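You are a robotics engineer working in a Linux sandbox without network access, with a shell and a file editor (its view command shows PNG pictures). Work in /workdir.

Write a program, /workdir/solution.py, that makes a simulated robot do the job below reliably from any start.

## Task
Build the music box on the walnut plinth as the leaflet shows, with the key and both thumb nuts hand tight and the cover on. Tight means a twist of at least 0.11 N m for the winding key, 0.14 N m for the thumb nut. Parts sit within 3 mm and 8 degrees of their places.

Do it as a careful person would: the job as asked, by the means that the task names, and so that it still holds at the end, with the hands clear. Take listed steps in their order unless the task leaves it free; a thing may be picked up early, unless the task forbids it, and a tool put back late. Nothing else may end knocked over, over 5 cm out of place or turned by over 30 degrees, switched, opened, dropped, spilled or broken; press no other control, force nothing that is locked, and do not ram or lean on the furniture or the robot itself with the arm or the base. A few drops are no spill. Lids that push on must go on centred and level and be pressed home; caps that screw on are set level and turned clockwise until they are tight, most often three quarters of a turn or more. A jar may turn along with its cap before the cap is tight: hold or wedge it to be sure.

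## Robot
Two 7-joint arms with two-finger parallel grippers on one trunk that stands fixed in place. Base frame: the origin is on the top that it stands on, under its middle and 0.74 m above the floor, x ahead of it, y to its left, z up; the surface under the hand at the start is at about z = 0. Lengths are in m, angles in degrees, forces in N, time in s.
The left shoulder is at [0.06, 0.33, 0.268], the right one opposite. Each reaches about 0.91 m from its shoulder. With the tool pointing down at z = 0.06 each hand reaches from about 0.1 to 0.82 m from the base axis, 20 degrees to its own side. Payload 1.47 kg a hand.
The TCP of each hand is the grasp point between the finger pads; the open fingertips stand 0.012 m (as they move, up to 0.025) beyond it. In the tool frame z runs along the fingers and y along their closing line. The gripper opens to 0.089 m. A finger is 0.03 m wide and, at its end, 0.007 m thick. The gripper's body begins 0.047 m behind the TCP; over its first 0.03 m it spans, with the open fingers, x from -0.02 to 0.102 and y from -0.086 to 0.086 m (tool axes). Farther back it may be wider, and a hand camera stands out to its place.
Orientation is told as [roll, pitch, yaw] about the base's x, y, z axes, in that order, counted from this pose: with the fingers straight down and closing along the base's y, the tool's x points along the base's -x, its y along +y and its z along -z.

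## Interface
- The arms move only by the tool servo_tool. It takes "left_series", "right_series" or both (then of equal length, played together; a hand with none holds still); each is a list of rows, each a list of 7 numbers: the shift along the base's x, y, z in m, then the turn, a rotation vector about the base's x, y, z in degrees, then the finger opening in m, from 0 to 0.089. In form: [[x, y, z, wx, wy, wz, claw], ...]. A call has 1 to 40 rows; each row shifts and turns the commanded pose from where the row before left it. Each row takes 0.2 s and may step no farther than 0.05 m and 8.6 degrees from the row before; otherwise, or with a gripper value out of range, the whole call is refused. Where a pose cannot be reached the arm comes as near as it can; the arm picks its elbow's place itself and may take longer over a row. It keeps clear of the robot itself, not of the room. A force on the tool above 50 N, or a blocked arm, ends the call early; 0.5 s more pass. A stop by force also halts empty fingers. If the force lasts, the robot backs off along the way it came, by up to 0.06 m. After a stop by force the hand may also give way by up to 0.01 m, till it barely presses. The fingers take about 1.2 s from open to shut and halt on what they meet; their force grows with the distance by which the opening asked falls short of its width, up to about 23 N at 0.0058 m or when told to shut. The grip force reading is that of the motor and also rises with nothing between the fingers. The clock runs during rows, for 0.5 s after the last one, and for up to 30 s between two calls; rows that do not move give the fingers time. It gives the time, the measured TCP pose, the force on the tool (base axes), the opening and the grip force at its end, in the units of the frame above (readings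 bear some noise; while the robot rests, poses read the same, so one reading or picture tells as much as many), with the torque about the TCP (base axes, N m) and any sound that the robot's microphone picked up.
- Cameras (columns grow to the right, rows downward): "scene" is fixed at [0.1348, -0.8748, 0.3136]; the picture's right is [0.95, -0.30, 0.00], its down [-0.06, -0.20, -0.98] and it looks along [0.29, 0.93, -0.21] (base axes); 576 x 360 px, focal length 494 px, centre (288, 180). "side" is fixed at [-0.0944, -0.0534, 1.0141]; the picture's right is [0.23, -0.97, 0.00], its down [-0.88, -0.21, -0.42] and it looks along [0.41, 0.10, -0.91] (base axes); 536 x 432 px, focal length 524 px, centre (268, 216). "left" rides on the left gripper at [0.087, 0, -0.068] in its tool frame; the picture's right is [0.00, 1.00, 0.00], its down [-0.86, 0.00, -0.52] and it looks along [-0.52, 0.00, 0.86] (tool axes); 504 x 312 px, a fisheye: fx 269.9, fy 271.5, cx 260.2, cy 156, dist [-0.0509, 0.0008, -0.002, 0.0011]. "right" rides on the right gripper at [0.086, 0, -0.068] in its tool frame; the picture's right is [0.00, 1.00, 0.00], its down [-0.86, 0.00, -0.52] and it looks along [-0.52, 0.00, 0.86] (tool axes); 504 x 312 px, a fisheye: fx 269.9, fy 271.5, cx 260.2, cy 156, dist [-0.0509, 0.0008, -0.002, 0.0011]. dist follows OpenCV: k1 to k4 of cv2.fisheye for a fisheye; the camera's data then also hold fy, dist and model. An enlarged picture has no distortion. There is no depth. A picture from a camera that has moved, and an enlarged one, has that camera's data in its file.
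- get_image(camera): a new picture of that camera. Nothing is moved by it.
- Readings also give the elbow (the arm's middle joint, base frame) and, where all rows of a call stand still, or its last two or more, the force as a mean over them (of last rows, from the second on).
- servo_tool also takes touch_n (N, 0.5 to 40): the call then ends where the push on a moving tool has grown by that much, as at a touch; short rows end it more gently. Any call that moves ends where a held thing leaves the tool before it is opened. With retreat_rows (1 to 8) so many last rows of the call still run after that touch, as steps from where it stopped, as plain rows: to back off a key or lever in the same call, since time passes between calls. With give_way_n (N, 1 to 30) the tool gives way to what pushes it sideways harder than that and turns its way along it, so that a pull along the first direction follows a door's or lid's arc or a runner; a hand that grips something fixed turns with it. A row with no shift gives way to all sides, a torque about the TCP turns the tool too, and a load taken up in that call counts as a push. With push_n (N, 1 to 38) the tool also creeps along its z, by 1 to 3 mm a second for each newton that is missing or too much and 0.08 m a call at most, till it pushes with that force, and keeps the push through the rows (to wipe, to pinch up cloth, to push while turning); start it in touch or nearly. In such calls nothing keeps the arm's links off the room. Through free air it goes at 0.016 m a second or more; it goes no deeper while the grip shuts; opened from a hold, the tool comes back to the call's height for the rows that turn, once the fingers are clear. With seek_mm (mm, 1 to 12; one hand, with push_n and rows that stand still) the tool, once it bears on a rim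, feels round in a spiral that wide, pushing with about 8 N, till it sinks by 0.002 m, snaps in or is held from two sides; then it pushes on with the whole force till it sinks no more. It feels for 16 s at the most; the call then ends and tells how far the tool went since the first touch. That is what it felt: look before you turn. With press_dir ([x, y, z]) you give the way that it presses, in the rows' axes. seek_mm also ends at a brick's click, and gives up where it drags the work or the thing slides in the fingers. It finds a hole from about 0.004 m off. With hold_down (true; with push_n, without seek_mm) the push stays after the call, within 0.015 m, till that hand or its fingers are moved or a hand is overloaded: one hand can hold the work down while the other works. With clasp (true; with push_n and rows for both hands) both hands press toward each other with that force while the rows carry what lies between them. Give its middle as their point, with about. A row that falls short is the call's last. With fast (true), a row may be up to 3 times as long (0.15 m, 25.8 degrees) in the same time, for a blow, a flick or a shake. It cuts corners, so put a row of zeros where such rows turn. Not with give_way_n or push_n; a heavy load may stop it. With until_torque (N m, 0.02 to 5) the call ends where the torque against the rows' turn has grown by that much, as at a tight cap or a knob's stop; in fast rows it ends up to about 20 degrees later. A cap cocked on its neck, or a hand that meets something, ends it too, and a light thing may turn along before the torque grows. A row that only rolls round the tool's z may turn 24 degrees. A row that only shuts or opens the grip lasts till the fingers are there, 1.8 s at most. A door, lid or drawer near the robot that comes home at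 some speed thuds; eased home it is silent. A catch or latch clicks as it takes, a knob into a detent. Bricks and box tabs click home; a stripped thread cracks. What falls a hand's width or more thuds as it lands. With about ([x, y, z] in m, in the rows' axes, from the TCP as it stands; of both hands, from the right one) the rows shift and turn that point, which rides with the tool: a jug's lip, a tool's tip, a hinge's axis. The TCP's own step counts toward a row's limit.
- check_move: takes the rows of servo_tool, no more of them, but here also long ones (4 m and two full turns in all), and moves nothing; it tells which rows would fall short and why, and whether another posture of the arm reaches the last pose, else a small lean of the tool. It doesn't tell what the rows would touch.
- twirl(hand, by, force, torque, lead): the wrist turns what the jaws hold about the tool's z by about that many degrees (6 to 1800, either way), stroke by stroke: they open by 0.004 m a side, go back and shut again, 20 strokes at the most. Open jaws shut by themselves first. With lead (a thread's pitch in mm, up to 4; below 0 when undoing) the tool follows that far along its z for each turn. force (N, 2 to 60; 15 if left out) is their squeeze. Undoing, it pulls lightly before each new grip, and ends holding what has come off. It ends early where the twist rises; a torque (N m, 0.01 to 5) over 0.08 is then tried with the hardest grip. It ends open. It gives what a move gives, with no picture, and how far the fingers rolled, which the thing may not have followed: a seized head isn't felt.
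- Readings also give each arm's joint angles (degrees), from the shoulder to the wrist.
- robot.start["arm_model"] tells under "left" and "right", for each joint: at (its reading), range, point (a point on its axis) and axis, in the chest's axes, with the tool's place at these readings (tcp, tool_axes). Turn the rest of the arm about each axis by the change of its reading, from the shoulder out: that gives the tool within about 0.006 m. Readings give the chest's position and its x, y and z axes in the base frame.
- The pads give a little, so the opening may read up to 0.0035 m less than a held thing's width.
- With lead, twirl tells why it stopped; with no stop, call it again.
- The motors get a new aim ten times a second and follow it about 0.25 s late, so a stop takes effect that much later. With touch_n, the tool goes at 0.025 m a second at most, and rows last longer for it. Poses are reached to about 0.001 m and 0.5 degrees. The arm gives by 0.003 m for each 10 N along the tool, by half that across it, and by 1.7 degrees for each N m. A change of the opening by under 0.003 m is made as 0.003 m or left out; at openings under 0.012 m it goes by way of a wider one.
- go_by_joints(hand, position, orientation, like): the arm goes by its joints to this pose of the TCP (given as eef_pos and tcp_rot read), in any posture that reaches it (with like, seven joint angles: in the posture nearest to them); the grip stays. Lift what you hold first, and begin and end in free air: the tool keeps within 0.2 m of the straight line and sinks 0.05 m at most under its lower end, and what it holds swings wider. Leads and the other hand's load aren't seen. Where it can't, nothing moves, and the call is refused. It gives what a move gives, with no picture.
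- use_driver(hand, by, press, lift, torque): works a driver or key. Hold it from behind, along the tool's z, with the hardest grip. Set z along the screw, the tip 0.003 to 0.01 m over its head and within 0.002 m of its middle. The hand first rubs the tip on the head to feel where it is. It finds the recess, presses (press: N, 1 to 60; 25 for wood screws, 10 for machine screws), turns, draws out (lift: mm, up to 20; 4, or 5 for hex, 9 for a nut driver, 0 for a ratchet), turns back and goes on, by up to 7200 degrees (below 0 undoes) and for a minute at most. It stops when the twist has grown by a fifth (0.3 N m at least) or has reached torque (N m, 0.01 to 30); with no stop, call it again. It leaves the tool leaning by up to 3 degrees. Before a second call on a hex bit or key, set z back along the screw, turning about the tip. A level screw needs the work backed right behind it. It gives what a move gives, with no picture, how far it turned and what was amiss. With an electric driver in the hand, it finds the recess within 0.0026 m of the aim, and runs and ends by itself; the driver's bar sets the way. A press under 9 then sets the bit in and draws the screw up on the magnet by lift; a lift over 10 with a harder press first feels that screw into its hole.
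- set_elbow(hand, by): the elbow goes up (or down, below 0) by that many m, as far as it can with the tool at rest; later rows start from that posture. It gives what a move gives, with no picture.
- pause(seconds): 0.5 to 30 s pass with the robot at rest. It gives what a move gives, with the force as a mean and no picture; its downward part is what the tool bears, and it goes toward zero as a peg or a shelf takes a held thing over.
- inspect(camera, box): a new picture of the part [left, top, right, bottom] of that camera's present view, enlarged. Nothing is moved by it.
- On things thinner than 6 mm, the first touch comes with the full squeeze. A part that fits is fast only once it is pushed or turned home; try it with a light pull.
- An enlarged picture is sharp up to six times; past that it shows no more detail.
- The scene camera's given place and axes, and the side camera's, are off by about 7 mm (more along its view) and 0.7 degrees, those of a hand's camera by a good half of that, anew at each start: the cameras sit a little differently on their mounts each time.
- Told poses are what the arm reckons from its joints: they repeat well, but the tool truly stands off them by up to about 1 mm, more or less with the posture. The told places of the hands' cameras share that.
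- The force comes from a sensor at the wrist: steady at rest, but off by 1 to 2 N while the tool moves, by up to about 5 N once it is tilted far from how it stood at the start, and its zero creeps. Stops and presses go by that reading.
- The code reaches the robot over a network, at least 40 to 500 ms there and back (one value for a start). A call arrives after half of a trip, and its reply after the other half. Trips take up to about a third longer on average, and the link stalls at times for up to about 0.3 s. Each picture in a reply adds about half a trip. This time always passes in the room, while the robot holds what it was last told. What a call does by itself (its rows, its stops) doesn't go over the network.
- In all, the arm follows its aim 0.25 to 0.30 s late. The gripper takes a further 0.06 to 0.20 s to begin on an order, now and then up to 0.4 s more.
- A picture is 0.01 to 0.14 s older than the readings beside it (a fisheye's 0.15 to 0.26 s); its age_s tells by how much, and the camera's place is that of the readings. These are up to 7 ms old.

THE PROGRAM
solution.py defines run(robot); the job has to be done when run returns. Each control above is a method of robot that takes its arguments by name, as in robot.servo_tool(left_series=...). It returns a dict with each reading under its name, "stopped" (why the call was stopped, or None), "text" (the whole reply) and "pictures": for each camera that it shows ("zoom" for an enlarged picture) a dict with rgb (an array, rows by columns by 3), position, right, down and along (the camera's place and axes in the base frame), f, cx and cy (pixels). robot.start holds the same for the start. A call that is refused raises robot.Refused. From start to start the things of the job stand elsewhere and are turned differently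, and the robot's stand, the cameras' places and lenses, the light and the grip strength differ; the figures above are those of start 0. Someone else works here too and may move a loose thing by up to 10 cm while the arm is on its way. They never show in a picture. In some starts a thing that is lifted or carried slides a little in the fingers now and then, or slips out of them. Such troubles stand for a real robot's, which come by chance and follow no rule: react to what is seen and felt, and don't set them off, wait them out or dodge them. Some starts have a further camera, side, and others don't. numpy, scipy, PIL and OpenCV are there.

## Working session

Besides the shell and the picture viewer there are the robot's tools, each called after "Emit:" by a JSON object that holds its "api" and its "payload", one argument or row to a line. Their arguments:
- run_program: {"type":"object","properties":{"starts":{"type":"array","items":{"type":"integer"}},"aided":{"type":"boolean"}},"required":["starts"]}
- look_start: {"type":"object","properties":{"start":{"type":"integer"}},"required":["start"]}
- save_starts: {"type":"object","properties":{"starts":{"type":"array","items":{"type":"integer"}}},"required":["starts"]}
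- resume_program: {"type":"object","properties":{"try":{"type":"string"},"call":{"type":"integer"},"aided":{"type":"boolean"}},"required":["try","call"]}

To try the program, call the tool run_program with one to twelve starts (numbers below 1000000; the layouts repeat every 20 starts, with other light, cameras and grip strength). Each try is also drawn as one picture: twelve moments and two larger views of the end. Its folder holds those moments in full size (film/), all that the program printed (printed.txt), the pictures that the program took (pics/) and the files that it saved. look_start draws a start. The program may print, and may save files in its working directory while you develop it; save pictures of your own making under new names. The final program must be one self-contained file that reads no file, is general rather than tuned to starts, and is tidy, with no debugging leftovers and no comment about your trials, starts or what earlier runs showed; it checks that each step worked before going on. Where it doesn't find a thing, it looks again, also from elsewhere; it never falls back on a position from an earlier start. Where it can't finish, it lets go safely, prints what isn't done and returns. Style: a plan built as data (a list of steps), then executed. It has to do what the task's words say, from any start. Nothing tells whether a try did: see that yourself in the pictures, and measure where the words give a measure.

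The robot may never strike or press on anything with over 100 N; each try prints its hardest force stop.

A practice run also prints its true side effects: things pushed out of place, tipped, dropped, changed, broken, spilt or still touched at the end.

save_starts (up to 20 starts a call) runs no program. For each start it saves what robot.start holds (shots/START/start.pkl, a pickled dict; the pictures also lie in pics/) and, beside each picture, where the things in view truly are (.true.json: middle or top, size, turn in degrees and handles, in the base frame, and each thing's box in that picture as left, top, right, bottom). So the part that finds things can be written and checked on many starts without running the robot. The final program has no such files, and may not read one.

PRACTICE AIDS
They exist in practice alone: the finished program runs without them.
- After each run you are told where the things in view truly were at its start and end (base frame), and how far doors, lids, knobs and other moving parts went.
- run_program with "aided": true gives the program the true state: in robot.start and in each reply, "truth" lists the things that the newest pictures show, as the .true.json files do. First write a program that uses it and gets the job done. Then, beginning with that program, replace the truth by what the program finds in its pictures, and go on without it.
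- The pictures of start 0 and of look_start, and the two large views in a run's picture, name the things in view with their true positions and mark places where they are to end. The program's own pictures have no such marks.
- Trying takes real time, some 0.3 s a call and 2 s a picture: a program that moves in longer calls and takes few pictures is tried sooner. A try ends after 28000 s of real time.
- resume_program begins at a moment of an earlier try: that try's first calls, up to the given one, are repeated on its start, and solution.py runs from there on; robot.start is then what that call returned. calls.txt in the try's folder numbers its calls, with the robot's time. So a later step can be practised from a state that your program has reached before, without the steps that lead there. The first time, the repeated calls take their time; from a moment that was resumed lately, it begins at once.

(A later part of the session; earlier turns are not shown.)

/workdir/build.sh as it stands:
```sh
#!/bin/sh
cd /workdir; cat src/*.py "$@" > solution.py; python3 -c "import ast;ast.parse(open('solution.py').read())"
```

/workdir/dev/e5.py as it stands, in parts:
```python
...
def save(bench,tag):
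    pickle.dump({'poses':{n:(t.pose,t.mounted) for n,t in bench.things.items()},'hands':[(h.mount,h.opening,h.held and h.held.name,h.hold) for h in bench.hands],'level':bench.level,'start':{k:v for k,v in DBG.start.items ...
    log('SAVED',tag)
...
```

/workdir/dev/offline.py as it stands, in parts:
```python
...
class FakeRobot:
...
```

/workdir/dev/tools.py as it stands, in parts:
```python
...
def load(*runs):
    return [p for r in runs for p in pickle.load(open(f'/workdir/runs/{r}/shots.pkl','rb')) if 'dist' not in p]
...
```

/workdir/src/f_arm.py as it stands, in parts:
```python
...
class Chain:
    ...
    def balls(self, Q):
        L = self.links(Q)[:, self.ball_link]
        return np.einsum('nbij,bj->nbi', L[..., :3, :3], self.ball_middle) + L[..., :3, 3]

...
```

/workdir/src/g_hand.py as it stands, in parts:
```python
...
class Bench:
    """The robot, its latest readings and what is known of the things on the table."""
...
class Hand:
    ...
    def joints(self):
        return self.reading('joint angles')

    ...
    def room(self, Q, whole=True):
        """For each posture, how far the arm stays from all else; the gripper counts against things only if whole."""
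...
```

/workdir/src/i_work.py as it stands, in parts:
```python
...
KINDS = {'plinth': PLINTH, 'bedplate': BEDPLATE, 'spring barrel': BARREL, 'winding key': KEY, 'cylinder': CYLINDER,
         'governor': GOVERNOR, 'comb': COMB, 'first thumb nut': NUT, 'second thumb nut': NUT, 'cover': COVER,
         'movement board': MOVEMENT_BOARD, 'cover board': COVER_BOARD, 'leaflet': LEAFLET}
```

```bash
cd /workdir && cat src/h_look.py src/i_work.py
```

```text
# ---------------------------------------------------------------------------
# Looking at things
# ---------------------------------------------------------------------------

SURE = 0.4


def view_from_elsewhere(hand, point, radius, earlier=(), leans=(0, 20, -15), distance=None):
    """Takes the hand's camera to a place unlike the earlier views' and looks at a point."""
    distance, options = distance or 0.16 + 0.7 * radius, []
    for yaw, lean in itertools.product(range(0, 360, 30), leans):
        T = turn(Z * yaw) @ turn(Y * lean) @ DOWN
        camera = T @ CAMERA
        T = shift(point - distance * camera[:3, 2] - camera[:3, 3]) @ T
        alike = sum(max(0, 120 - np.linalg.norm(turn_between(camera, view.camera))) for view in earlier)
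        sight = point + np.linspace(0.03, 0.15, 13)[:, None] * -camera[:3, 2]
        hidden = any(shape.hull.distance(apply(inverse(P), sight)).min() < 0 for shape, P in hand.bench.standing()
                     if np.linalg.norm(apply(P, shape.middle) - point) > 0.01)
        options.append((alike / 20 + 3 * hidden + (lean != leans[0]), T))
    for _, T in cheapest(options, lambda T: posture_cost(hand, T), 4):
        try:
            hand.travel(T)
            return hand.look(point, radius)
        except NoWay:
            continue
    raise NoWay(f'the {hand.name} camera cannot get a view')


def posture_cost(hand, T):
    Q, costs = hand.postures(T)
    return (costs + np.abs(Q - hand.joints).max(1) / 200).min() if len(Q) else np.inf


def cheapest(options, extra_cost, count=1):
    """The best few of (cost, option), once a dear extra cost is added; it is only worked out where it can matter."""
    best = []
    for cost, option in sorted(options, key=lambda o: o[0]):
        if len(best) == count and cost >= best[-1][0]:
            break
        cost += extra_cost(option)
        if cost < np.inf:
            best = sorted(best + [(cost, option)], key=lambda o: o[0])[:count]
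    return best


def calibrate(hand, plinth):
    """Finds how the camera truly sits on the hand, from views of the plinth all round."""
    sightings = []
    for distance, lean in ((0.27, -15), (0.27, 20), (0.27, 0), (0.155, 0), (0.155, 10), (0.155, -10)):
        earlier = [view for view, _ in sightings[len(sightings) // 3 * 3:]]
        view = view_from_elsewhere(hand, plinth.middle, 0.12, earlier, (lean, 0), distance)
        T = fit(plinth.shape, plinth.pose, [view], (10, 7, 5, 3, 2, 1, 0.7), stiffness(10, (1, 1, 5)))
        sightings.append((view, T))
        if len(sightings) >= 3:
            hand.mount, plinth.pose, misfits = camera_mount(plinth.shape, sightings)
    hand.bench.level = plinth.pose[2, 3]


def study(hand, thing):
    """Measures a thing's pose from two sides."""
    views = []
    for _ in range(2):
        views.append(view_from_elsewhere(hand, thing.middle, thing.shape.radius + 0.02, views))
    others = hand.bench.standing(thing)
    thing.pose = fit(thing.shape, thing.pose, views, (6, 4, 3, 2, 1.5, 1, 0.7), others=others)
    return edge_score(thing.shape, thing.pose, views, others=others) > SURE


def track(hand, thing, view, prior, reaches=(2, 1, 0.7)):
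    """Corrects a thing's pose from one more view; what is mounted moves with the plinth."""
    bench = hand.bench
    others = bench.standing(thing) + ([(hand.held.shape, hand.pose @ hand.hold)] if hand.held else [])
    T = fit(thing.shape, thing.pose, [view], reaches, prior, others)
    if edge_score(thing.shape, T, [view], others=others) < SURE:
        return False
    moved = T @ inverse(thing.pose)
    for t in bench.things.values():
        if t is thing or t.mounted and thing.mounted:
            t.pose = moved @ t.pose
    return True


def check_hold(hand, view):
    """Measures how the held thing sits in the fingers."""
    thing, tool = hand.held, hand.pose
    T = fit(thing.shape, tool @ hand.hold, [view], (3, 2, 1, 0.7), stiffness((1, 0.3, 1.5), (1.5, 5, 1.5), tool[:3, :3]))
    if edge_score(thing.shape, T, [view]) < SURE:
        return False
    hand.hold = inverse(tool) @ T
    return True


# ---------------------------------------------------------------------------
# Picking and placing
# ---------------------------------------------------------------------------

@dataclass
class Grasp:
    """The tool's pose in a part's frame, and how wide the fingers are shut on it and open round it (m)."""
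    tool: np.ndarray
    width: float
    opening: float


def grasps(thing, start, goal, sunk):
    """(cost, grasp) for a part that is to go from one pose to another; at the goal the fingers may reach so far below it."""
    shape = thing.shape
    for grip, flip, lean in itertools.product(thing.kind.grips, (1, -1), np.arange(-120, 121, 7.5)):
        across = flip * np.array(grip.across, float)
        axes = turn(across * lean) @ pose(np.column_stack([np.cross(across, -Z), across, -Z]))
        tilts = [angle(apply(pose(T[:3, :3]), axes[:3, 2]), -Z) for T in (start, goal)]
        if max(tilts) > 80 or abs(start[2, :3] @ across) > 0.45:
            continue
        for aside in (0, 4, -4, 8, -8, 11, -11, 13, -13):
            depth = grip.depth * MM
            for T, below in ((start, 0), (goal, sunk)):
                up = T[2, :3] @ axes[:3, :3]
                corners = np.array([(s * 14.5 - aside, t * grip.width / 2, 0) for s in (1, -1) for t in (1, -1)]) * MM
                height = T[2, :3] @ np.multiply(grip.at, MM) - (shape.corners @ T[2, :3]).min() + (corners @ up).min()
                depth = min(depth, (height + below - 0.7 * MM) / -up[2])
            if depth < 1.5 * MM:
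                continue
            tool = shift(np.multiply(grip.at, MM)) @ axes @ shift((-aside * MM, 0, depth - fingertip(grip.width) * MM))
            cost = sum(tilts) / 30 + abs(lean) / 20 + (max(tilts) / 40) ** 2 + abs(aside) / 4 + 3 * (1 - depth / (grip.depth * MM))
            yield cost, Grasp(tool, grip.width * MM, (grip.width + 10) * MM)


def gripper_cost(hand, T, grasp, others):
    """The cost of the gripper's coming down to a pose, and of its closing there, among other things."""
    stages = [(grasp.width, 0)] + [(grasp.opening, rise) for rise in (0, 0.012, 0.025, 0.045)]
    room = 0.01
    for opening, rise in stages:
        shape, P = gripper_shape(round(opening / MM)), shift(Z * rise) @ T
        if apply(P, shape.corners)[:, 2].min() < hand.bench.level - 0.7 * MM:
            return np.inf
        for other, Q in others:
            if np.linalg.norm(apply(Q, other.middle) - T[:3, 3]) < other.radius + 0.2:
                room = min(room, gap(shape, P, other, Q, room))
        if room < -0.7 * MM:
            return np.inf
    costs = hand.postures(T)[1]
    return costs[0] + 0.5 * max(0, 3 - room / MM) if len(costs) else np.inf


def plan_move(hand, thing, goals, sunk):
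    """The cost, the part's pose among its twins, the grasp and the goal for the best way to move a part."""
    others = hand.bench.standing(thing)
    placings = {}

    def placing(grasp):
        key = grasp.tool.round(5).tobytes()
        if key not in placings:
            best = cheapest([(0, goal) for goal in goals], lambda goal: gripper_cost(hand, goal @ grasp.tool, grasp, others))
            placings[key] = best[0] if best else (np.inf, None)
        return placings[key]

    def cost_of(option):
        start, grasp = option
        cost = gripper_cost(hand, start @ grasp.tool, grasp, others)
        return cost if cost == np.inf else cost + placing(grasp)[0]

    starts = [thing.pose @ twin for twin in thing.kind.twins] if thing.kind.folds == ROUND else [thing.pose]
    options = [(cost, (start, grasp)) for start in starts for cost, grasp in grasps(thing, start, goals[0], sunk)]
    for cost, (start, grasp) in cheapest(options, cost_of):
        return cost, start, grasp, placing(grasp)[1]
    raise NoWay(f'the {hand.name} hand has no way to take the {thing.name}')


def lower(hand, target, touch=4.0, pace=1.0 * MM):
    """Goes slowly to a pose; tells whether it touched something on the way."""
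    return bool(hand.glide(target, pace, touch_n=touch))


def pick(hand, thing, grasp):
    hand.open_to(grasp.opening)
    hand.travel(thing.pose @ grasp.tool, 0.04)
    for rise in (0.025, 0.004):
        if lower(hand, shift(Z * rise) @ thing.pose @ grasp.tool, 6, 5 * MM):
            raise Trouble(f'the fingers met something on the way to the {thing.name}')
        if not track(hand, thing, hand.look(thing.middle, thing.shape.radius + 0.008), stiffness((0.6, 0.6, 0.3), 0.6)):
            raise Trouble(f'the {thing.name} is not where it was')
    target = thing.pose @ grasp.tool
    hand.settle(shift(Z * 0.004) @ target)
    if lower(hand, target):
        hand.glide(shift(Z * 2 * MM) @ hand.pose)
    else:
        hand.settle(target)
    hand.open_to(0)
    if not -4.5 * MM < hand.width - grasp.width < 2.5 * MM:
        raise Trouble(f'the fingers did not close on the {thing.name}')
    hand.held, hand.hold = thing, inverse(hand.pose) @ thing.pose
    hand.glide(shift(Z * 0.02) @ hand.pose, 4 * MM)
    if not check_hold(hand, hand.look(apply(hand.pose @ hand.hold, thing.shape.middle), thing.shape.radius + 0.008)):
        raise Trouble(f'the {thing.name} is not seen in the fingers')


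def line_up(hand, host, seat, rise):
    """Holds the part straight above its seat, correcting by what the camera sees of both."""
    thing = hand.held
    hand.expect_free(hand.glide(shift(Z * rise) @ host.pose @ seat @ inverse(hand.hold), 4 * MM, touch_n=6))
    held_at = apply(hand.pose @ hand.hold, thing.shape.middle)
    near, wide = hand.look(held_at, thing.shape.radius + 0.008), hand.look(host.middle, 0.09)
    if not check_hold(hand, near):
        raise Trouble(f'the {thing.name} is not seen in the fingers')
    if not track(hand, host, wide, stiffness((1, 1, 0.2), (0.1, 0.1, 1))):
        raise Trouble(f'the {host.name} is not where it was')


def put(hand, host, seat, entry, depth):
    """Lowers the held part to its seat; tells how far above it the part came to rest."""
    hand.travel(shift(Z * entry) @ host.pose @ seat @ inverse(hand.hold), 0.02)
    for rise in (0.012, 0.004):
        line_up(hand, host, seat, entry + rise)
    target = host.pose @ seat @ inverse(hand.hold)
    hand.settle(shift(Z * (entry + 0.002)) @ target, hand.hold[:3, 3])
    if not lower(hand, shift(Z * (entry - 0.003)) @ target, pace=0.5 * MM):
        for touch in (4, 6, 9):
            force = hand.reading('force') * (1, 1, 0)
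            aside = np.round(force / max(1.0, np.abs(force).max())) * MM
            drop = target[2, 3] + entry - depth - 0.002 - hand.pose[2, 3]
            if drop < -0.003:
                hand.glide(shift(aside) @ hand.pose)
                lower(hand, shift(Z * drop) @ hand.pose, touch)
    return hand.pose[2, 3] - target[2, 3]


def let_go(hand, opening):
    thing = hand.held
    thing.pose = hand.pose @ hand.hold
    hand.open_to(opening)
    hand.held = None
    hand.glide(shift(Z * 0.05) @ hand.pose, 8 * MM)


def park(hand):
    hand.travel(shift((0.3, 0.36 * hand.side, 0.3)) @ turn(Z * -20 * hand.side) @ DOWN)


KINDS = {'plinth': PLINTH, 'bedplate': BEDPLATE, 'spring barrel': BARREL, 'winding key': KEY, 'cylinder': CYLINDER,
         'governor': GOVERNOR, 'comb': COMB, 'first thumb nut': NUT, 'second thumb nut': NUT, 'cover': COVER,
         'movement board': MOVEMENT_BOARD, 'cover board': COVER_BOARD, 'leaflet': LEAFLET}
```

```bash
cd /workdir && for f in dbg e5 r1 r2 r3 offline tools; do echo "#### $f"; cat dev/$f.py; done; ls runs; ls runs/015_start20; cat runs/015_start20/printed.txt | tail -30
```

```text
#### dbg


# ======== development only ========
import time, pickle, os, sys
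from PIL import Image
np.set_printoptions(precision=2,suppress=True,linewidth=200)
def show(T): return f"{np.round(T[:3,3]/MM,2)} {np.round(Rotation.from_matrix(T[:3,:3]).as_euler('xyz',degrees=True),2)}"
NAMES={id(k.shape):n.split()[-1] for n,k in KINDS.items()}
class DBG: n=0; t0=time.time(); bench=None; calls=0; views=[]
def log(*a): print('[%4d %6.1f %5.0f]'%(DBG.calls,DBG.bench.readings['time_s'] if DBG.bench else 0,time.time()-DBG.t0),*a)
def overlay(v,items):
    im=v.rgb.copy()
    for sh,T in items:
        i=sh.visible(apply(inverse(T),v.eye)); P=apply(T,sh.points[i]); P=P[v.unblocked(P)][::2]; uv=v.project(P)[0]
        for x,y in np.round(uv[v.inside(uv,1)]).astype(int): im[y,x]=(0,255,255); im[y,x+1]=(0,255,255)
    return im
_call=Bench.call
def call(self,control,**k):
    DBG.bench=self; DBG.calls+=1
    try: r=_call(self,control,**k)
    except self.robot.Refused as e: log('REFUSED',control,e); raise
    if control in('servo_tool','go_by_joints','twirl'):
        h=k.get('hand') or ('left' if 'left_series' in k else 'right'); H=[x for x in self.hands if x.name==h][0]
        extra={a:b for a,b in k.items() if a in('touch_n','push_n','until_torque','seek_mm','by','torque','lead')}
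        rows=k.get(h+'_series'); d=np.round(np.sum(rows,0)[:6]*[1e3,1e3,1e3,1,1,1],2) if rows else ''
        log(control[:5],h[0],len(rows) if rows else '',d,extra or '','->',np.round(np.array(r[h+'_eef_pos'])*1e3,1),r[h+'_tcp_rot'],'F',r[h+'_force'],'Tz',r[h+'_wrist_torque'][2],'w %.1f'%(r[h+'_grip_width']*1e3),'q',np.round(r[h+'_joint angles']).astype(int),'room %.0f'%(1e3*H.room(H.joints[None],False)[0]),(r['stopped'] or '')[:70],*[l for l in r['text'].split('\n') if not l.startswith(("stopped","left joints","right joints","left_",'right_','chest','time_s','truth'))])
    return r
Bench.call=call
_fit=fit
def fit(shape,T,views,*a,**k):
    R=_fit(shape,T,views,*a,**k)
    if getattr(DBG,'quiet',False): return R
    others=k.get('others',a[2] if len(a)>2 else ())
    DBG.n+=1; n=NAMES[id(shape)]; o=offset(T,R,shape.middle)
    log(f'FIT {DBG.n} {n}',show(R),'moved',o[:3]/MM,np.degrees(o[3:]),'score %.2f'%edge_score(shape,R,views,others=others))
    Image.fromarray(np.hstack([overlay(v,[(shape,R)]) for v in views])).save(f'fit{DBG.n:03d}_{n}.jpg',quality=90)
    return R
TRUE={'plinth':'walnut plinth','cylinder':'pinned cylinder','governor':'fan governor','comb':'steel comb','cover':'clear cover','leaflet':'music box leaflet','first thumb nut':'thumb nut','second thumb nut':'thumb nut'}
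def from_truth(bench,truth):
    truth=list(truth)
    for n,t in bench.things.items():
        m=[x for x in truth if x['name']==TRUE.get(n,n)]
        if not m: log('no truth for',n); continue
        x=m[0]; truth.remove(x); mid=t.shape.middle*(1,1,1)
        if n=='plinth': mid=np.array([0,0,.03])
        tilt=x['tilt'] if n=='winding key' else 0
        t.pose=shift(np.array(x['centre'])+[0,0,0.0007])@turn(Z*x['yaw'])@turn(X*tilt)@shift(-mid)

_cm=camera_mount
def camera_mount(*a):
    r=_cm(*a); log('MOUNT',show(r[0]),show(r[1]),r[2]); return r
#### e5
SEATS={'bedplate':('plinth',(0,0,24),36),'spring barrel':('bedplate',(-54,8,6),24),'winding key':('bedplate',(-54,8,22),8),
'cylinder':('bedplate',(11,12,21.5),11.5),'governor':('bedplate',(66,8,6),8),'comb':('plinth',(11,-21,34.8),25.2),
'first thumb nut':('plinth',(-14,-21,44.8),15.2),'second thumb nut':('plinth',(36,-21,44.8),15.2),'cover':('plinth',(0,0,18),6)}
def save(bench,tag):
    pickle.dump({'poses':{n:(t.pose,t.mounted) for n,t in bench.things.items()},'hands':[(h.mount,h.opening,h.held and h.held.name,h.hold) for h in bench.hands],'level':bench.level,'start':{k:v for k,v in DBG.start.items()}},open(f'state_{tag}.pkl','wb'))
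    log('SAVED',tag)
def restore(robot,path):
    S=pickle.load(open(path,'rb')); now=robot.start; robot.start=S['start']; DBG.start=S['start']
    bench=Bench(robot,KINDS); bench.readings=now; DBG.bench=bench; bench.level=S['level']; bench.walls=(-0.75,0.58)
    for n,(p,m) in S['poses'].items(): bench.things[n].pose,bench.things[n].mounted=p,m
    for h,(m,o,held,hold) in zip(bench.hands,S['hands']): h.mount,h.opening,h.held,h.hold=m,o,held and bench.things[held],hold
    return bench
def refresh(bench,*names):
    tr=bench.robot.get_image(camera='scene').get('truth',[])+bench.readings.get('truth',[])
    for n in names:
        t=bench.things[n]; m=[x for x in tr if x['name']==TRUE.get(n,n)]
        if not m: log('no truth',n); continue
        x=min(m,key=lambda x:np.linalg.norm(np.array(x['centre'])-t.middle)); mid=t.shape.middle
        t.pose=shift(np.array(x['centre'])+[0,0,0.0007])@turn(Z*x['yaw'])@turn(X*(x['tilt'] if n=='winding key' else 0))@shift(-mid)
def simple(bench,H,name):
    T=bench.things; t=T[name]; host,seat,entry=SEATS[name]; host=T[host]; seat=shift(np.array(seat)*MM)
    log('study',study(H,t))
    cost,t.pose,g,goal=plan_move(H,t,[host.pose@seat@w for w in t.kind.twins],0)
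    log('plan',cost,show(g.tool),show(goal))
    pick(H,t,g); log('hold',show(H.hold),'planned',show(inverse(g.tool)))
    log('put',put(H,host,inverse(host.pose)@goal,entry*MM,entry*MM)/MM)
    let_go(H,g.opening); t.mounted=True
    track(H,t,H.look(t.middle,t.shape.radius+0.01),stiffness(1,1))
    log('rel',show(inverse(host.pose)@t.pose))
def snap(H,point,radius,name):
    v=H.look(point,radius); Image.fromarray(v.rgb).save(f'snap_{name}.jpg',quality=90); return v
def tr(bench,*names):
    for x in bench.robot.get_image(camera='scene').get('truth',[]):
        if any(n in x['name'] for n in names): log('TRUTH',{k:v for k,v in x.items() if k not in('box',)})
#### r1
def run(robot):
    DBG.start=robot.start
    bench=Bench(robot,KINDS); DBG.bench=bench; L,R=bench.hands; T=bench.things
    from_truth(bench,robot.start['truth']); bench.walls=(-0.75,0.58)
    T['governor'].pose=shift([.163,.196,0.0007])@turn(Z*-13)
    T['spring barrel'].pose=shift([.301,.199,0.0087])
    T['winding key'].pose=shift([.39,.093,.0055])@turn(Z*-15)@turn(X*105)@shift([0,0,-.0115])
    T['plinth'].mounted=True
    calibrate(R,T['plinth']); log('mount',show(R.mount),show(T['plinth'].pose))
    park(R); calibrate(L,T['plinth']); log('mount',show(L.mount),show(T['plinth'].pose))
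    simple(bench,L,'bedplate'); save(bench,'bed')
    view_from_elsewhere(L,T['spring barrel'].middle,0.1)
    refresh(bench,'movement board','spring barrel')
    simple(bench,L,'spring barrel'); save(bench,'barrel')
    keytest(bench)
#### r2
def keytest(bench):
    L,R=bench.hands; T=bench.things
    t=T['winding key']; host=T['bedplate']
    log('study',study(L,t))
    G=grasps
    globals()['grasps']=lambda *a:[(c,g) for c,g in G(*a) if (t.pose@g.tool)[2,0]<0]
    goal=host.pose@shift(np.array((-54,8,28))*MM)
    cost,t.pose,g,goal=plan_move(L,t,[goal@w for w in turns(Z,24)],0.02)
    log('plan',cost,show(g.tool),show(goal))
    pick(L,t,g); log('hold',show(L.hold),'planned',show(inverse(g.tool)))
    save(bench,'keyheld')
    seat=inverse(host.pose)@goal@shift(Z*-0.006)
    log('put',put(L,host,seat,0.008,0.006)/MM)
    snap(L,apply(L.pose@L.hold,t.shape.middle),0.035,'on'); tr(bench,'key')
    save(bench,'keyon')
    t.pose=L.pose@L.hold; L.open_to(g.opening); L.held=None
    snap(L,t.middle,0.035,'free'); tr(bench,'key')
    L.glide(shift(Z*0.04)@L.pose,8*MM)
    snap(L,t.middle,0.035,'free2'); tr(bench,'key')
    save(bench,'keyfree')
#### r3
def run(robot):
    bench=Bench(robot,KINDS); DBG.bench=bench; L,R=bench.hands; T=bench.things; out=[]
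    _look=Hand.look
    def look(self,point,radius):
        v=_look(self,point,radius)
        out.append(dict(tag=tag,hand=self.name,png=cv2.imencode('.png',v.rgb)[1],f=v.f,cx=v.centre[0]+.5,cy=v.centre[1]+.5,told=v.told,tool=self.pose,width=self.width,point=np.array(point)))
        return v
    Hand.look=look
    tr=robot.start['truth']
    def overlook(H,p):
        try: return view_from_elsewhere(H,np.array([*p,0]),0.2,(),(30,20,10,0),0.36)
        except NoWay as e: log('NOWAY',p,e)
    park(R); tag='first'; overlook(L,(0.27,0))
    x=[x for x in tr if x['name']=='walnut plinth'][0]
    T['plinth'].pose=shift([*x['centre'][:2],0])@turn(Z*x['yaw'])
    tag='cal'; calibrate(L,T['plinth'])
    tag='survey'
    for p in ((0.4,0.08),(0.17,0.1),(0.2,0.3),(0.4,0.3)): overlook(L,p)
    tag='wall'; L.look(np.array([0.35,0.6,0]),0.25)
    park(L); tag='cal'; calibrate(R,T['plinth']); tag='survey'
    for p in ((0.17,-0.14),(0.4,-0.15),(0.4,-0.38),(0.2,-0.38)): overlook(R,p)
    seen={}
    for x in tr+robot.get_image(camera='scene')['truth']+robot.get_image(camera='right')['truth']: seen[x['name'],tuple(np.round(x['centre'],3))]=x
    pickle.dump(dict(views=out,mounts={h.name:h.mount for h in bench.hands},level=bench.level,plinth=T['plinth'].pose,truth=list(seen.values())),open('survey.pkl','wb'))
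#### offline
import pickle,sys,json,glob
exec(open('/workdir/solution.py').read())
class FakeRobot:
    class Refused(Exception): pass
    def __init__(s,n): s.start=pickle.load(open(f'/workdir/shots/{n}/start.pkl','rb'))
def truth(s):
    out={}
    for f in glob.glob(f'/workdir/shots/{s}/pics/*.true.json'):
        for t in json.load(open(f))['things']: out[t['name'],tuple(t['centre'])]=t
    return list(out.values())
#### tools
import pickle, sys, json, time, glob, os
for f in ('src/a_base.py','src/b_shape.py','src/c_parts.py','src/d_fit.py','dev/models0.py'): exec(open('/workdir/'+f).read())
sys.path.insert(0,'/workdir')
from montage import montage
np.set_printoptions(precision=3,suppress=True,linewidth=170)
def told(p):
    return pose(Rotation.from_matrix(np.column_stack([p['right'],p['down'],p['along']])).as_matrix(),p['position'])
def load(*runs):
    return [p for r in runs for p in pickle.load(open(f'/workdir/runs/{r}/shots.pkl','rb')) if 'dist' not in p]
def overlay(v,items,scale=1.0,crop=None):
    im=cv2.resize(v.rgb,None,fx=scale,fy=scale,interpolation=cv2.INTER_CUBIC)
    for sh,T in items:
        i=sh.visible(apply(inverse(T),v.eye)); P=apply(T,sh.points[i]); P=P[v.unblocked(P)]; uv=v.project(P)[0]
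        for u in uv[v.inside(uv,0)]:
            x,y=np.round((u+0.5)*scale-0.5).astype(int); im[max(0,y-0):y+1,max(0,x-0):x+1]=(0,255,255)
            if scale>=1.0: im[y:y+2,x:x+2]=(0,255,255)
    return im
def rectify(v,T,z,ext,res=6,axes=(0,1,2),grid=5):
    xs=np.arange(ext[0],ext[1],1/res); ys=np.arange(ext[3],ext[2],-1/res)
    G=np.stack([*np.meshgrid(xs,ys),np.full((len(ys),len(xs)),z)],-1)[...,list(axes)]*MM
    im=sample(v.rgb,v.project(apply(T,G))[0]); o=im.copy()
    for x in range(int(np.ceil(ext[0]/grid))*grid,int(ext[1]),grid):
        cv2.line(o,(int((x-ext[0])*res),0),(int((x-ext[0])*res),9999),(0,255,255),1)
        if x%(2*grid)==0: cv2.putText(im,str(x),(int((x-ext[0])*res)+1,10),0,0.35,(255,255,255)); cv2.putText(o,str(x),(int((x-ext[0])*res)+1,10),0,0.35,(255,255,255))
    for y in range(int(np.ceil(ext[2]/grid))*grid,int(ext[3]),grid):
        cv2.line(o,(0,int((ext[3]-y)*res)),(9999,int((ext[3]-y)*res)),(0,255,255),1)
        if y%(2*grid)==0: cv2.putText(im,str(y),(1,int((ext[3]-y)*res)),0,0.35,(255,255,255)); cv2.putText(o,str(y),(1,int((ext[3]-y)*res)),0,0.35,(255,255,255))
    return cv2.addWeighted(im,0.72,o,0.28,0)
def bundle(obs,poses,cams,dims,free,reaches,freecam=True,perview=0.0,verbose=True,fixpose=()):
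    """obs: (shot, camera key, object key); object keys are (model, tag). Poses with tag 'tool' ride on the tool."""
    views={id(p):View(p,np.eye(4)) for p,_,_ in obs}
    off=getattr(bundle,'off',{}); bundle.off=off
    for reach in np.array(reaches)*MM:
        cols={}; n=0
        def col(k,m,sp):
            nonlocal n
            if k not in cols: cols[k]=(n,m,np.broadcast_to(sp,m)); n+=m
            return cols[k][0]
        shapes={m:M[m](dims[m]) for m in {o[0] for _,_,o in obs}}; dS={}
        for m,sh in shapes.items():
            for k in free.get(m,()):
                d=dict(dims[m]); d[k]+=0.01; s2=M[m](d); a,b,*_=s2.edges(); e=sh.edge_of
                dS[m,k]=(a[e]+(b-a)[e]*sh.share[:,None]-sh.points)/0.01/MM
        blocks=[]
        for p,c,o in obs:
            v=views[id(p)]; key=(c,tuple(np.round(p['position'],3))); v.camera=twist(off.get(key,np.zeros(6)),p['position'])@told(p)@cams[c]
            sh=shapes[o[0]]; T=poses[o]; e=Edges(v,sh,T,reach,p.get('others',()),most=1500)
            if not len(e.index): continue
            Js=[(col(o,6,[1e-7]*6 if o in fixpose else [.01]*3+[.2]*3),e.jacobian(apply(T,sh.middle)))]
            Jc=-e.jacobian(v.eye)
            if freecam: Js.append((col(c,6,[.01]*3+[.02]*3),Jc@np.kron(np.eye(2),v.camera[:3,:3])))
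            if perview: Js.append((col(key,6,[perview*MM]*3+[perview*1e-3]*3),Jc))
            for k in free.get(o[0],()): Js.append((col((o[0],'dim',k),1,.002),((dS[o[0],k][e.index]@T[:3,:3].T)*e.gradient).sum(1)[:,None]))
            blocks.append((e,np.concatenate([np.arange(i,i+J.shape[1]) for i,J in Js]),np.hstack([J for _,J in Js])))
        pr=np.concatenate([sp for _,_,sp in cols.values()])**-2.0; x=np.zeros(n); x0=np.zeros(n)
        for k,(i,m,_) in cols.items():
            if k in off: x0[i:i+6]=off[k]
        for s in reach*np.array([.6,.5,.4,.3,.25,.2,.2]):
            H=np.diag(pr); g=-pr*x0; ss=0; sw=0
            for e,i,J in blocks:
                t,w=e.match(J@x[i],s); ss+=w@(t-J@x[i])**2; sw+=w.sum(); w=w/EDGE_NOISE**2
                H[np.ix_(i,i)]+=J.T@(J*w[:,None]); g[i]+=J.T@(t*w)
            x=np.linalg.solve(H,g)
        for k,(i,m,_) in cols.items():
            if k in poses: poses[k]=twist(x[i:i+6],apply(poses[k],shapes[k[0]].middle))@poses[k]
            elif k in cams: cams[k]=cams[k]@twist(x[i:i+6],np.zeros(3))
            elif m==1: dims[k[0]][k[2]]+=x[i]/MM
            else: off[k]=off.get(k,np.zeros(6))+x[i:i+6]
        if verbose: print('reach',reach,'rms %.3f'%(np.sqrt(ss/sw)/MM),'inl %.2f'%(sw/sum(e.weights.sum() for e,_,_ in blocks)))
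    for p,c,o in obs:
        key=(c,tuple(np.round(p['position'],3))); views[id(p)].camera=twist(off.get(key,np.zeros(6)),p['position'])@told(p)@cams[c]
    return views
def show(T): return f"{np.round(T[:3,3]/MM,2)} {np.round(Rotation.from_matrix(T[:3,:3]).as_euler('xyz',degrees=True),2)}"
def fmt(d): return ', '.join(f'{k}={v:.2f}' for k,v in d.items())

_View=View
def VW(p,cam):
    v=_View(p,np.eye(4)); v.camera=cam; return v
002_start0
003_start0
004_start15
005_start15
006_start15
007_start15
008_start15
009_start15
010_start15
011_start15
012_start15
013_start15
014_start15
015_start20
015_start21
015_start22
015_start23
015_start24
015_start25
015_start26
015_start27
015_start28
015_start29
calls.txt
film
film.png
pics
printed.txt
solution.py
[   1    6.9     4] go_by r    -> [ 299.7 -359.6  299.9] [0.0, -0.2, 20.1] F [0.1, 0.2, 0.6] Tz 0.0 w 88.7 q [-10 -48   2 144   2  84 151] room 122 
[   1    6.9     4] NOWAY (0.27, 0) the left camera cannot get a view
Traceback (most recent call last):
  File "solution.py", line 1163, in run
    tag='cal'; calibrate(L,T['plinth'])
               ~~~~~~~~~^^^^^^^^^^^^^^^
  File "solution.py", line 906, in calibrate
    view = view_from_elsewhere(hand, plinth.middle, 0.12, earlier, (lean, 0), distance)
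  File "solution.py", line 881, in view_from_elsewhere
    raise NoWay(f'the {hand.name} camera cannot get a view')
<run_path>.NoWay: the left camera cannot get a view
```

View /workdir/start0/pics/000_side.png

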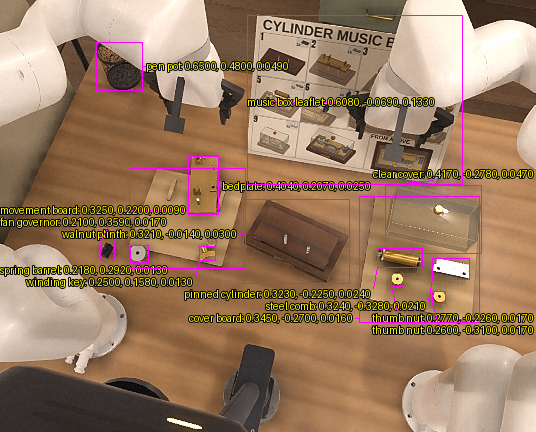

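View /workdir/start0/pics/000_scene.png

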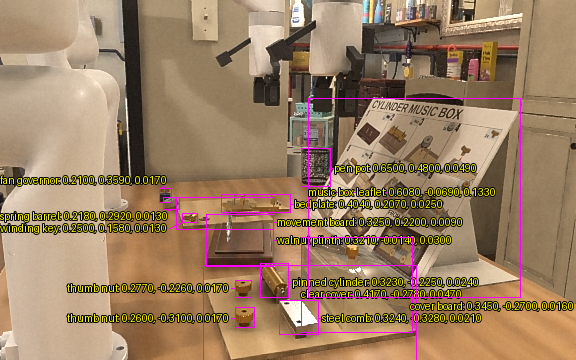

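```bash
cd /workdir && cat runs/015_start22/printed.txt | head -5; cat runs/015_start24/printed.txt | head -5; ./build.sh && cat > dev/c1.py <<'E'
exec(open('/workdir/dev/offline.py').read())
np.set_printoptions(precision=3,suppress=True,linewidth=200)
for s in range(20):
    b=Bench(FakeRobot(s),KINDS)
    L,R=b.hands
    bl=L.chain.balls(L.joints[None])[0]; br=R.chain.balls(R.joints[None])[0]
    print(s,L.joints,L.room(L.joints[None]),(bl[:,1]+L.chain.ball_radius).max().round(3),R.joints,R.room(R.joints[None]),(br[:,1]-R.chain.ball_radius).min().round(3))
E
python3 dev/c1.py
```

```text
[   1    6.5     4] go_by r    -> [ 300.  -360.4  299.5] [0.0, -0.2, 20.1] F [0.1, 0.0, -0.1] Tz 0.0 w 88.8 q [ -6 -48  -1 144   0  84 153] room 122 
[   1    6.5     4] NOWAY (0.27, 0) the left camera cannot get a view
Traceback (most recent call last):
[   1    6.6     4] go_by r    -> [ 300.  -360.   300.2] [-0.1, 0.0, 19.9] F [0.0, -0.4, -0.2] Tz 0.0 w 88.8 q [ -6 -48   0 144   0  84 153] room 122 
[   1    6.6     4] NOWAY (0.27, 0) the left camera cannot get a view
Traceback (most recent call last):
0 [  38.1  -17.9  -15.5  129.3   -5.1   68.1 -154.7] [0.009] 0.491 [  83.5  -16.5  -51.6  121.2  -13.7   69.9 -142.2] [0.159] -0.502
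1 [  54.3  -36.   -19.9  126.   -11.6   88.4 -141.7] [-0.059] 0.559 [  83.3  -18.3  -51.   120.1  -14.9   72.2 -141.5] [0.206] -0.51
2 [  60.5  -19.8  -21.1  115.6   -7.    83.1 -138.6] [0.004] 0.496 [  80.   -31.6  -47.8  123.8  -23.3   79.6 -138.7] [0.148] -0.567
3 [  25.3    8.5   14.7  101.1   -2.3   70.7 -139.4] [0.111] 0.389 [-64.8 -13.1  41.3 117.5   9.   72.6 153.1] [0.19] -0.56
4 [  39.9   -9.7  -12.7  122.2   -2.3   67.3 -151.7] [0.04] 0.46 [  80.9  -29.4  -48.6  122.9  -22.    78.3 -139. ] [0.161] -0.558
5 [  32.    -7.4    9.   108.3    1.2   78.9 -139.3] [0.074] 0.426 [  71.2  -48.5  -39.4  127.1  -28.5   93.5 -139.4] [0.126] -0.624
6 [  39.8  -13.2   -1.6  115.8   -0.4   77.4 -141.6] [0.046] 0.454 [-61.2 -27.7  37.9 120.8  16.7  82.  151. ] [0.156] -0.502
7 [  40.    -8.9  -12.5  122.9   -2.1   65.8 -151.6] [0.043] 0.457 [  97.3  -33.9  -64.8  120.1  -31.    77.8 -135.8] [0.163] -0.572
8 [  39.   -17.7  -15.   121.6   -4.7   75.6 -154.2] [0.011] 0.489 [  78.3  -35.1  -49.2  131.3  -26.8   75.  -137.9] [0.166] -0.584
9 [  23.4    3.2   12.4  107.5   -0.7   69.4 -144. ] [0.092] 0.408 [-54.1  -8.2  40.9 113.6   5.6  72.7 164.8] [0.22] -0.5
10 [  39.8  -12.4   -1.2  117.7   -0.3   74.6 -141.3] [0.049] 0.451 [-63.6 -15.4  44.1 116.7  11.   74.7 156.5] [0.205] -0.521
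11 [  27.9    6.8   11.2   90.5   -1.3   82.9 -141. ] [0.107] 0.393 [-60.4 -21.6  43.6 122.1  15.3  74.4 157. ] [0.18] -0.485
12 [  39.2  -16.7  -14.8  121.8   -4.4   74.4 -153.8] [0.014] 0.486 [  81.7  -27.1  -49.7  123.7  -21.1   75.4 -139.6] [0.185] -0.549
13 [-55.5 -32.   47.  132.3  23.9  72.3 159.1] [0.085] 0.415 [  35.7   -9.1    4.4  115.1    0.7   74.1 -140.1] [0.168] -0.435
14 [  61.3  -25.6  -23.7  125.5  -10.2   78.5 -138.2] [-0.024] 0.524 [  98.7  -24.9  -67.4  120.1  -24.3   71.7 -138.7] [0.166] -0.538
15 [  74.8  -22.3  -51.1  120.3  -17.8   74.9 -149.4] [-0.037] 0.537 [  62.1  -26.9  -24.3  125.2  -11.    79.8 -138. ] [0.191] -0.53
16 [  37.9  -21.7  -16.4  127.3   -6.2   73.7 -155.6] [-0.004] 0.504 [  83.2  -19.5  -51.4  121.8  -16.    71.4 -141.2] [0.19] -0.516
17 [  38.   -21.   -15.6  123.2   -5.7   77.1 -155.4] [-0.] 0.5 [  62.   -27.3  -24.5  125.7  -11.2   79.7 -138. ] [0.183] -0.531
18 [  11.4    8.6   22.6  108.    -3.6   64.1 -144.6] [0.091] 0.409 [  76.8  -39.2  -46.5  129.5  -27.7   80.9 -137.7] [0.145] -0.597
19 [  32.6   -8.6    7.7  109.5    1.1   79.  -140.1] [0.069] 0.431 [-59.3 -33.7  31.4 125.8  16.9  84.  145.9] [0.132] -0.516
```

```bash
cd /workdir && cat > dev/c2.py <<'E'
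import pickle,cv2,numpy as np,sys
from PIL import Image
def ims(s,tags):
    d=pickle.load(open(glob.glob(f'/workdir/runs/*_start{s}/survey.pkl')[-1],'rb'))
    return [cv2.imdecode(v['png'],1) for v in d['views'] if v['tag'] in tags]
import glob
s=int(sys.argv[1]); I=ims(s,sys.argv[2].split(','))
print([i.shape for i in I])
I=[cv2.resize(i,(400,400),interpolation=cv2.INTER_AREA) for i in I]
while len(I)%4: I.append(np.zeros_like(I[0]))
Image.fromarray(np.vstack([np.hstack(I[k:k+4]) for k in range(0,len(I),4)])).save('/workdir/pics/t.png')
E
python3 dev/c2.py 21 first,survey,wall
```

```text
[(504, 504, 3), (504, 504, 3), (504, 504, 3), (504, 504, 3), (504, 504, 3), (504, 504, 3), (504, 504, 3), (504, 504, 3), (504, 504, 3), (504, 504, 3)]
```

View /workdir/pics/t.png

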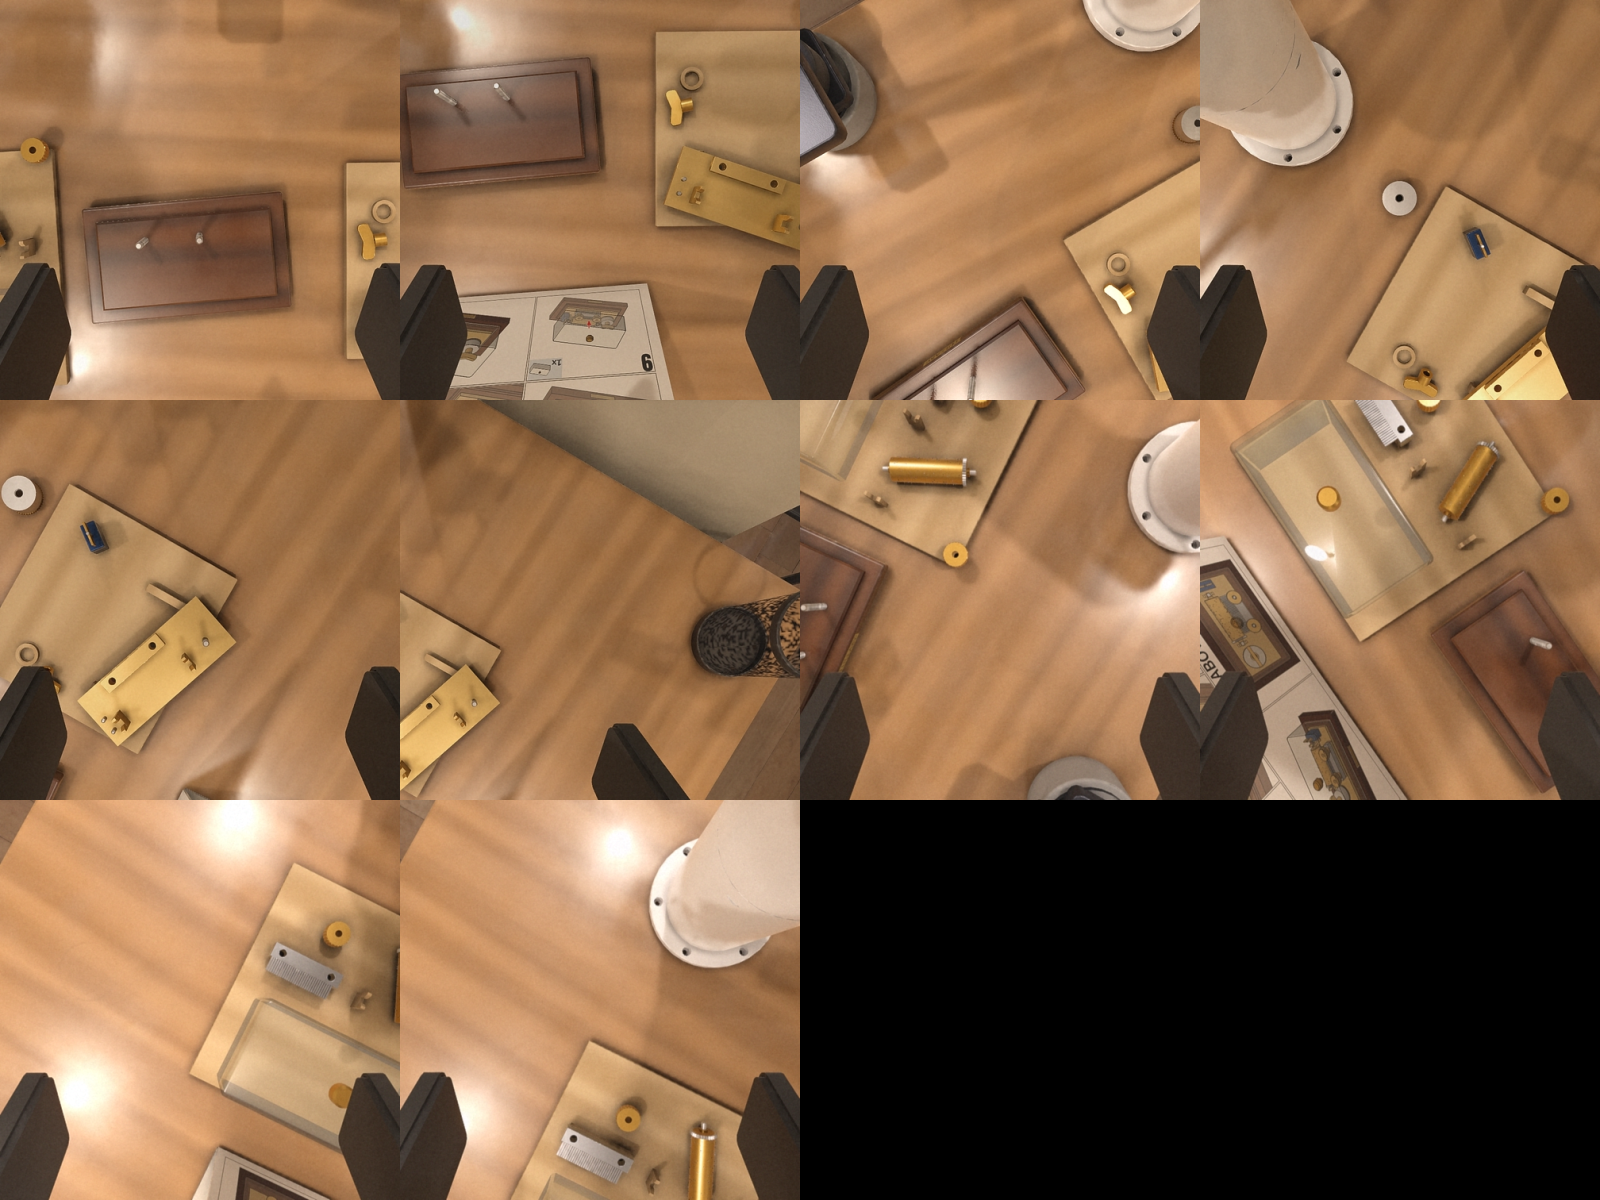

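```bash
cd /workdir && cat > dev/c3.py <<'E'
import pickle,cv2,numpy as np,sys,glob
from PIL import Image
out=[]
for s in (21,23,25):
    d=pickle.load(open(glob.glob(f'/workdir/runs/*_start{s}/survey.pkl')[-1],'rb'))
    v=[v for v in d['views'] if v['tag']=='cal'][4]
    print(v['f'],v['cx'],v['cy'],v['width'])
    im=cv2.imdecode(v['png'],1); out.append((255*(im/255.)**0.5).astype(np.uint8))
Image.fromarray(np.hstack(out)).save('/workdir/pics/t.png')
print([ (v['tag'],round(v['f'])) for v in d['views']])
E
python3 dev/c3.py; ls runs/012_start15 | head -50; ls runs/012_start15/pics | head -80
```

```text
306.8 227.1 251.8 0.0887
325.3 240.4 250.4 0.0887
319.2 256.6 255.2 0.0888
[('first', 455), ('cal', 567), ('cal', 568), ('cal', 568), ('cal', 319), ('cal', 319), ('cal', 318), ('survey', 449), ('survey', 450), ('survey', 449), ('survey', 450), ('wall', 388), ('cal', 567), ('cal', 568), ('cal', 568), ('cal', 312), ('cal', 312), ('cal', 312), ('survey', 446), ('survey', 446), ('survey', 445), ('survey', 446)]
calls.txt
film
film.png
fit001_plinth.jpg
fit002_plinth.jpg
fit003_plinth.jpg
fit004_plinth.jpg
fit005_plinth.jpg
fit006_plinth.jpg
fit007_plinth.jpg
fit008_plinth.jpg
fit009_bedplate.jpg
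fit010_bedplate.jpg
fit011_bedplate.jpg
fit012_bedplate.jpg
fit013_bedplate.jpg
fit014_plinth.jpg
fit015_bedplate.jpg
fit016_plinth.jpg
fit017_bedplate.jpg
fit018_barrel.jpg
fit019_barrel.jpg
fit020_barrel.jpg
fit021_barrel.jpg
fit022_barrel.jpg
fit023_bedplate.jpg
fit024_barrel.jpg
fit025_bedplate.jpg
fit026_barrel.jpg
pics
printed.txt
solution.py
state_barrel.pkl
state_bed.pkl
000_left.json
000_left.png
000_right.json
000_right.png
000_scene.json
000_scene.png
000_side.json
000_side.png
003_zoom.json
003_zoom.png
007_zoom.json
007_zoom.png
011_zoom.json
011_zoom.png
015_zoom.json
015_zoom.png
020_zoom.json
020_zoom.png
024_zoom.json
024_zoom.png
028_zoom.json
028_zoom.png
032_zoom.json
032_zoom.png
035_zoom.json
035_zoom.png
039_zoom.json
039_zoom.png
045_zoom.json
045_zoom.png
049_zoom.json
049_zoom.png
056_zoom.json
056_zoom.png
062_zoom.json
062_zoom.png
065_zoom.json
065_zoom.png
069_zoom.json
069_zoom.png
071_zoom.json
071_zoom.png
081_zoom.json
081_zoom.png
085_zoom.json
085_zoom.png
086_scene.json
086_scene.png
089_zoom.json
089_zoom.png
093_zoom.json
093_zoom.png
099_zoom.json
099_zoom.png
103_zoom.json
103_zoom.png
111_zoom.json
111_zoom.png
117_zoom.json
117_zoom.png
119_zoom.json
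119_zoom.png
122_zoom.json
122_zoom.png
125_zoom.json
125_zoom.png
133_zoom.json
133_zoom.png
```

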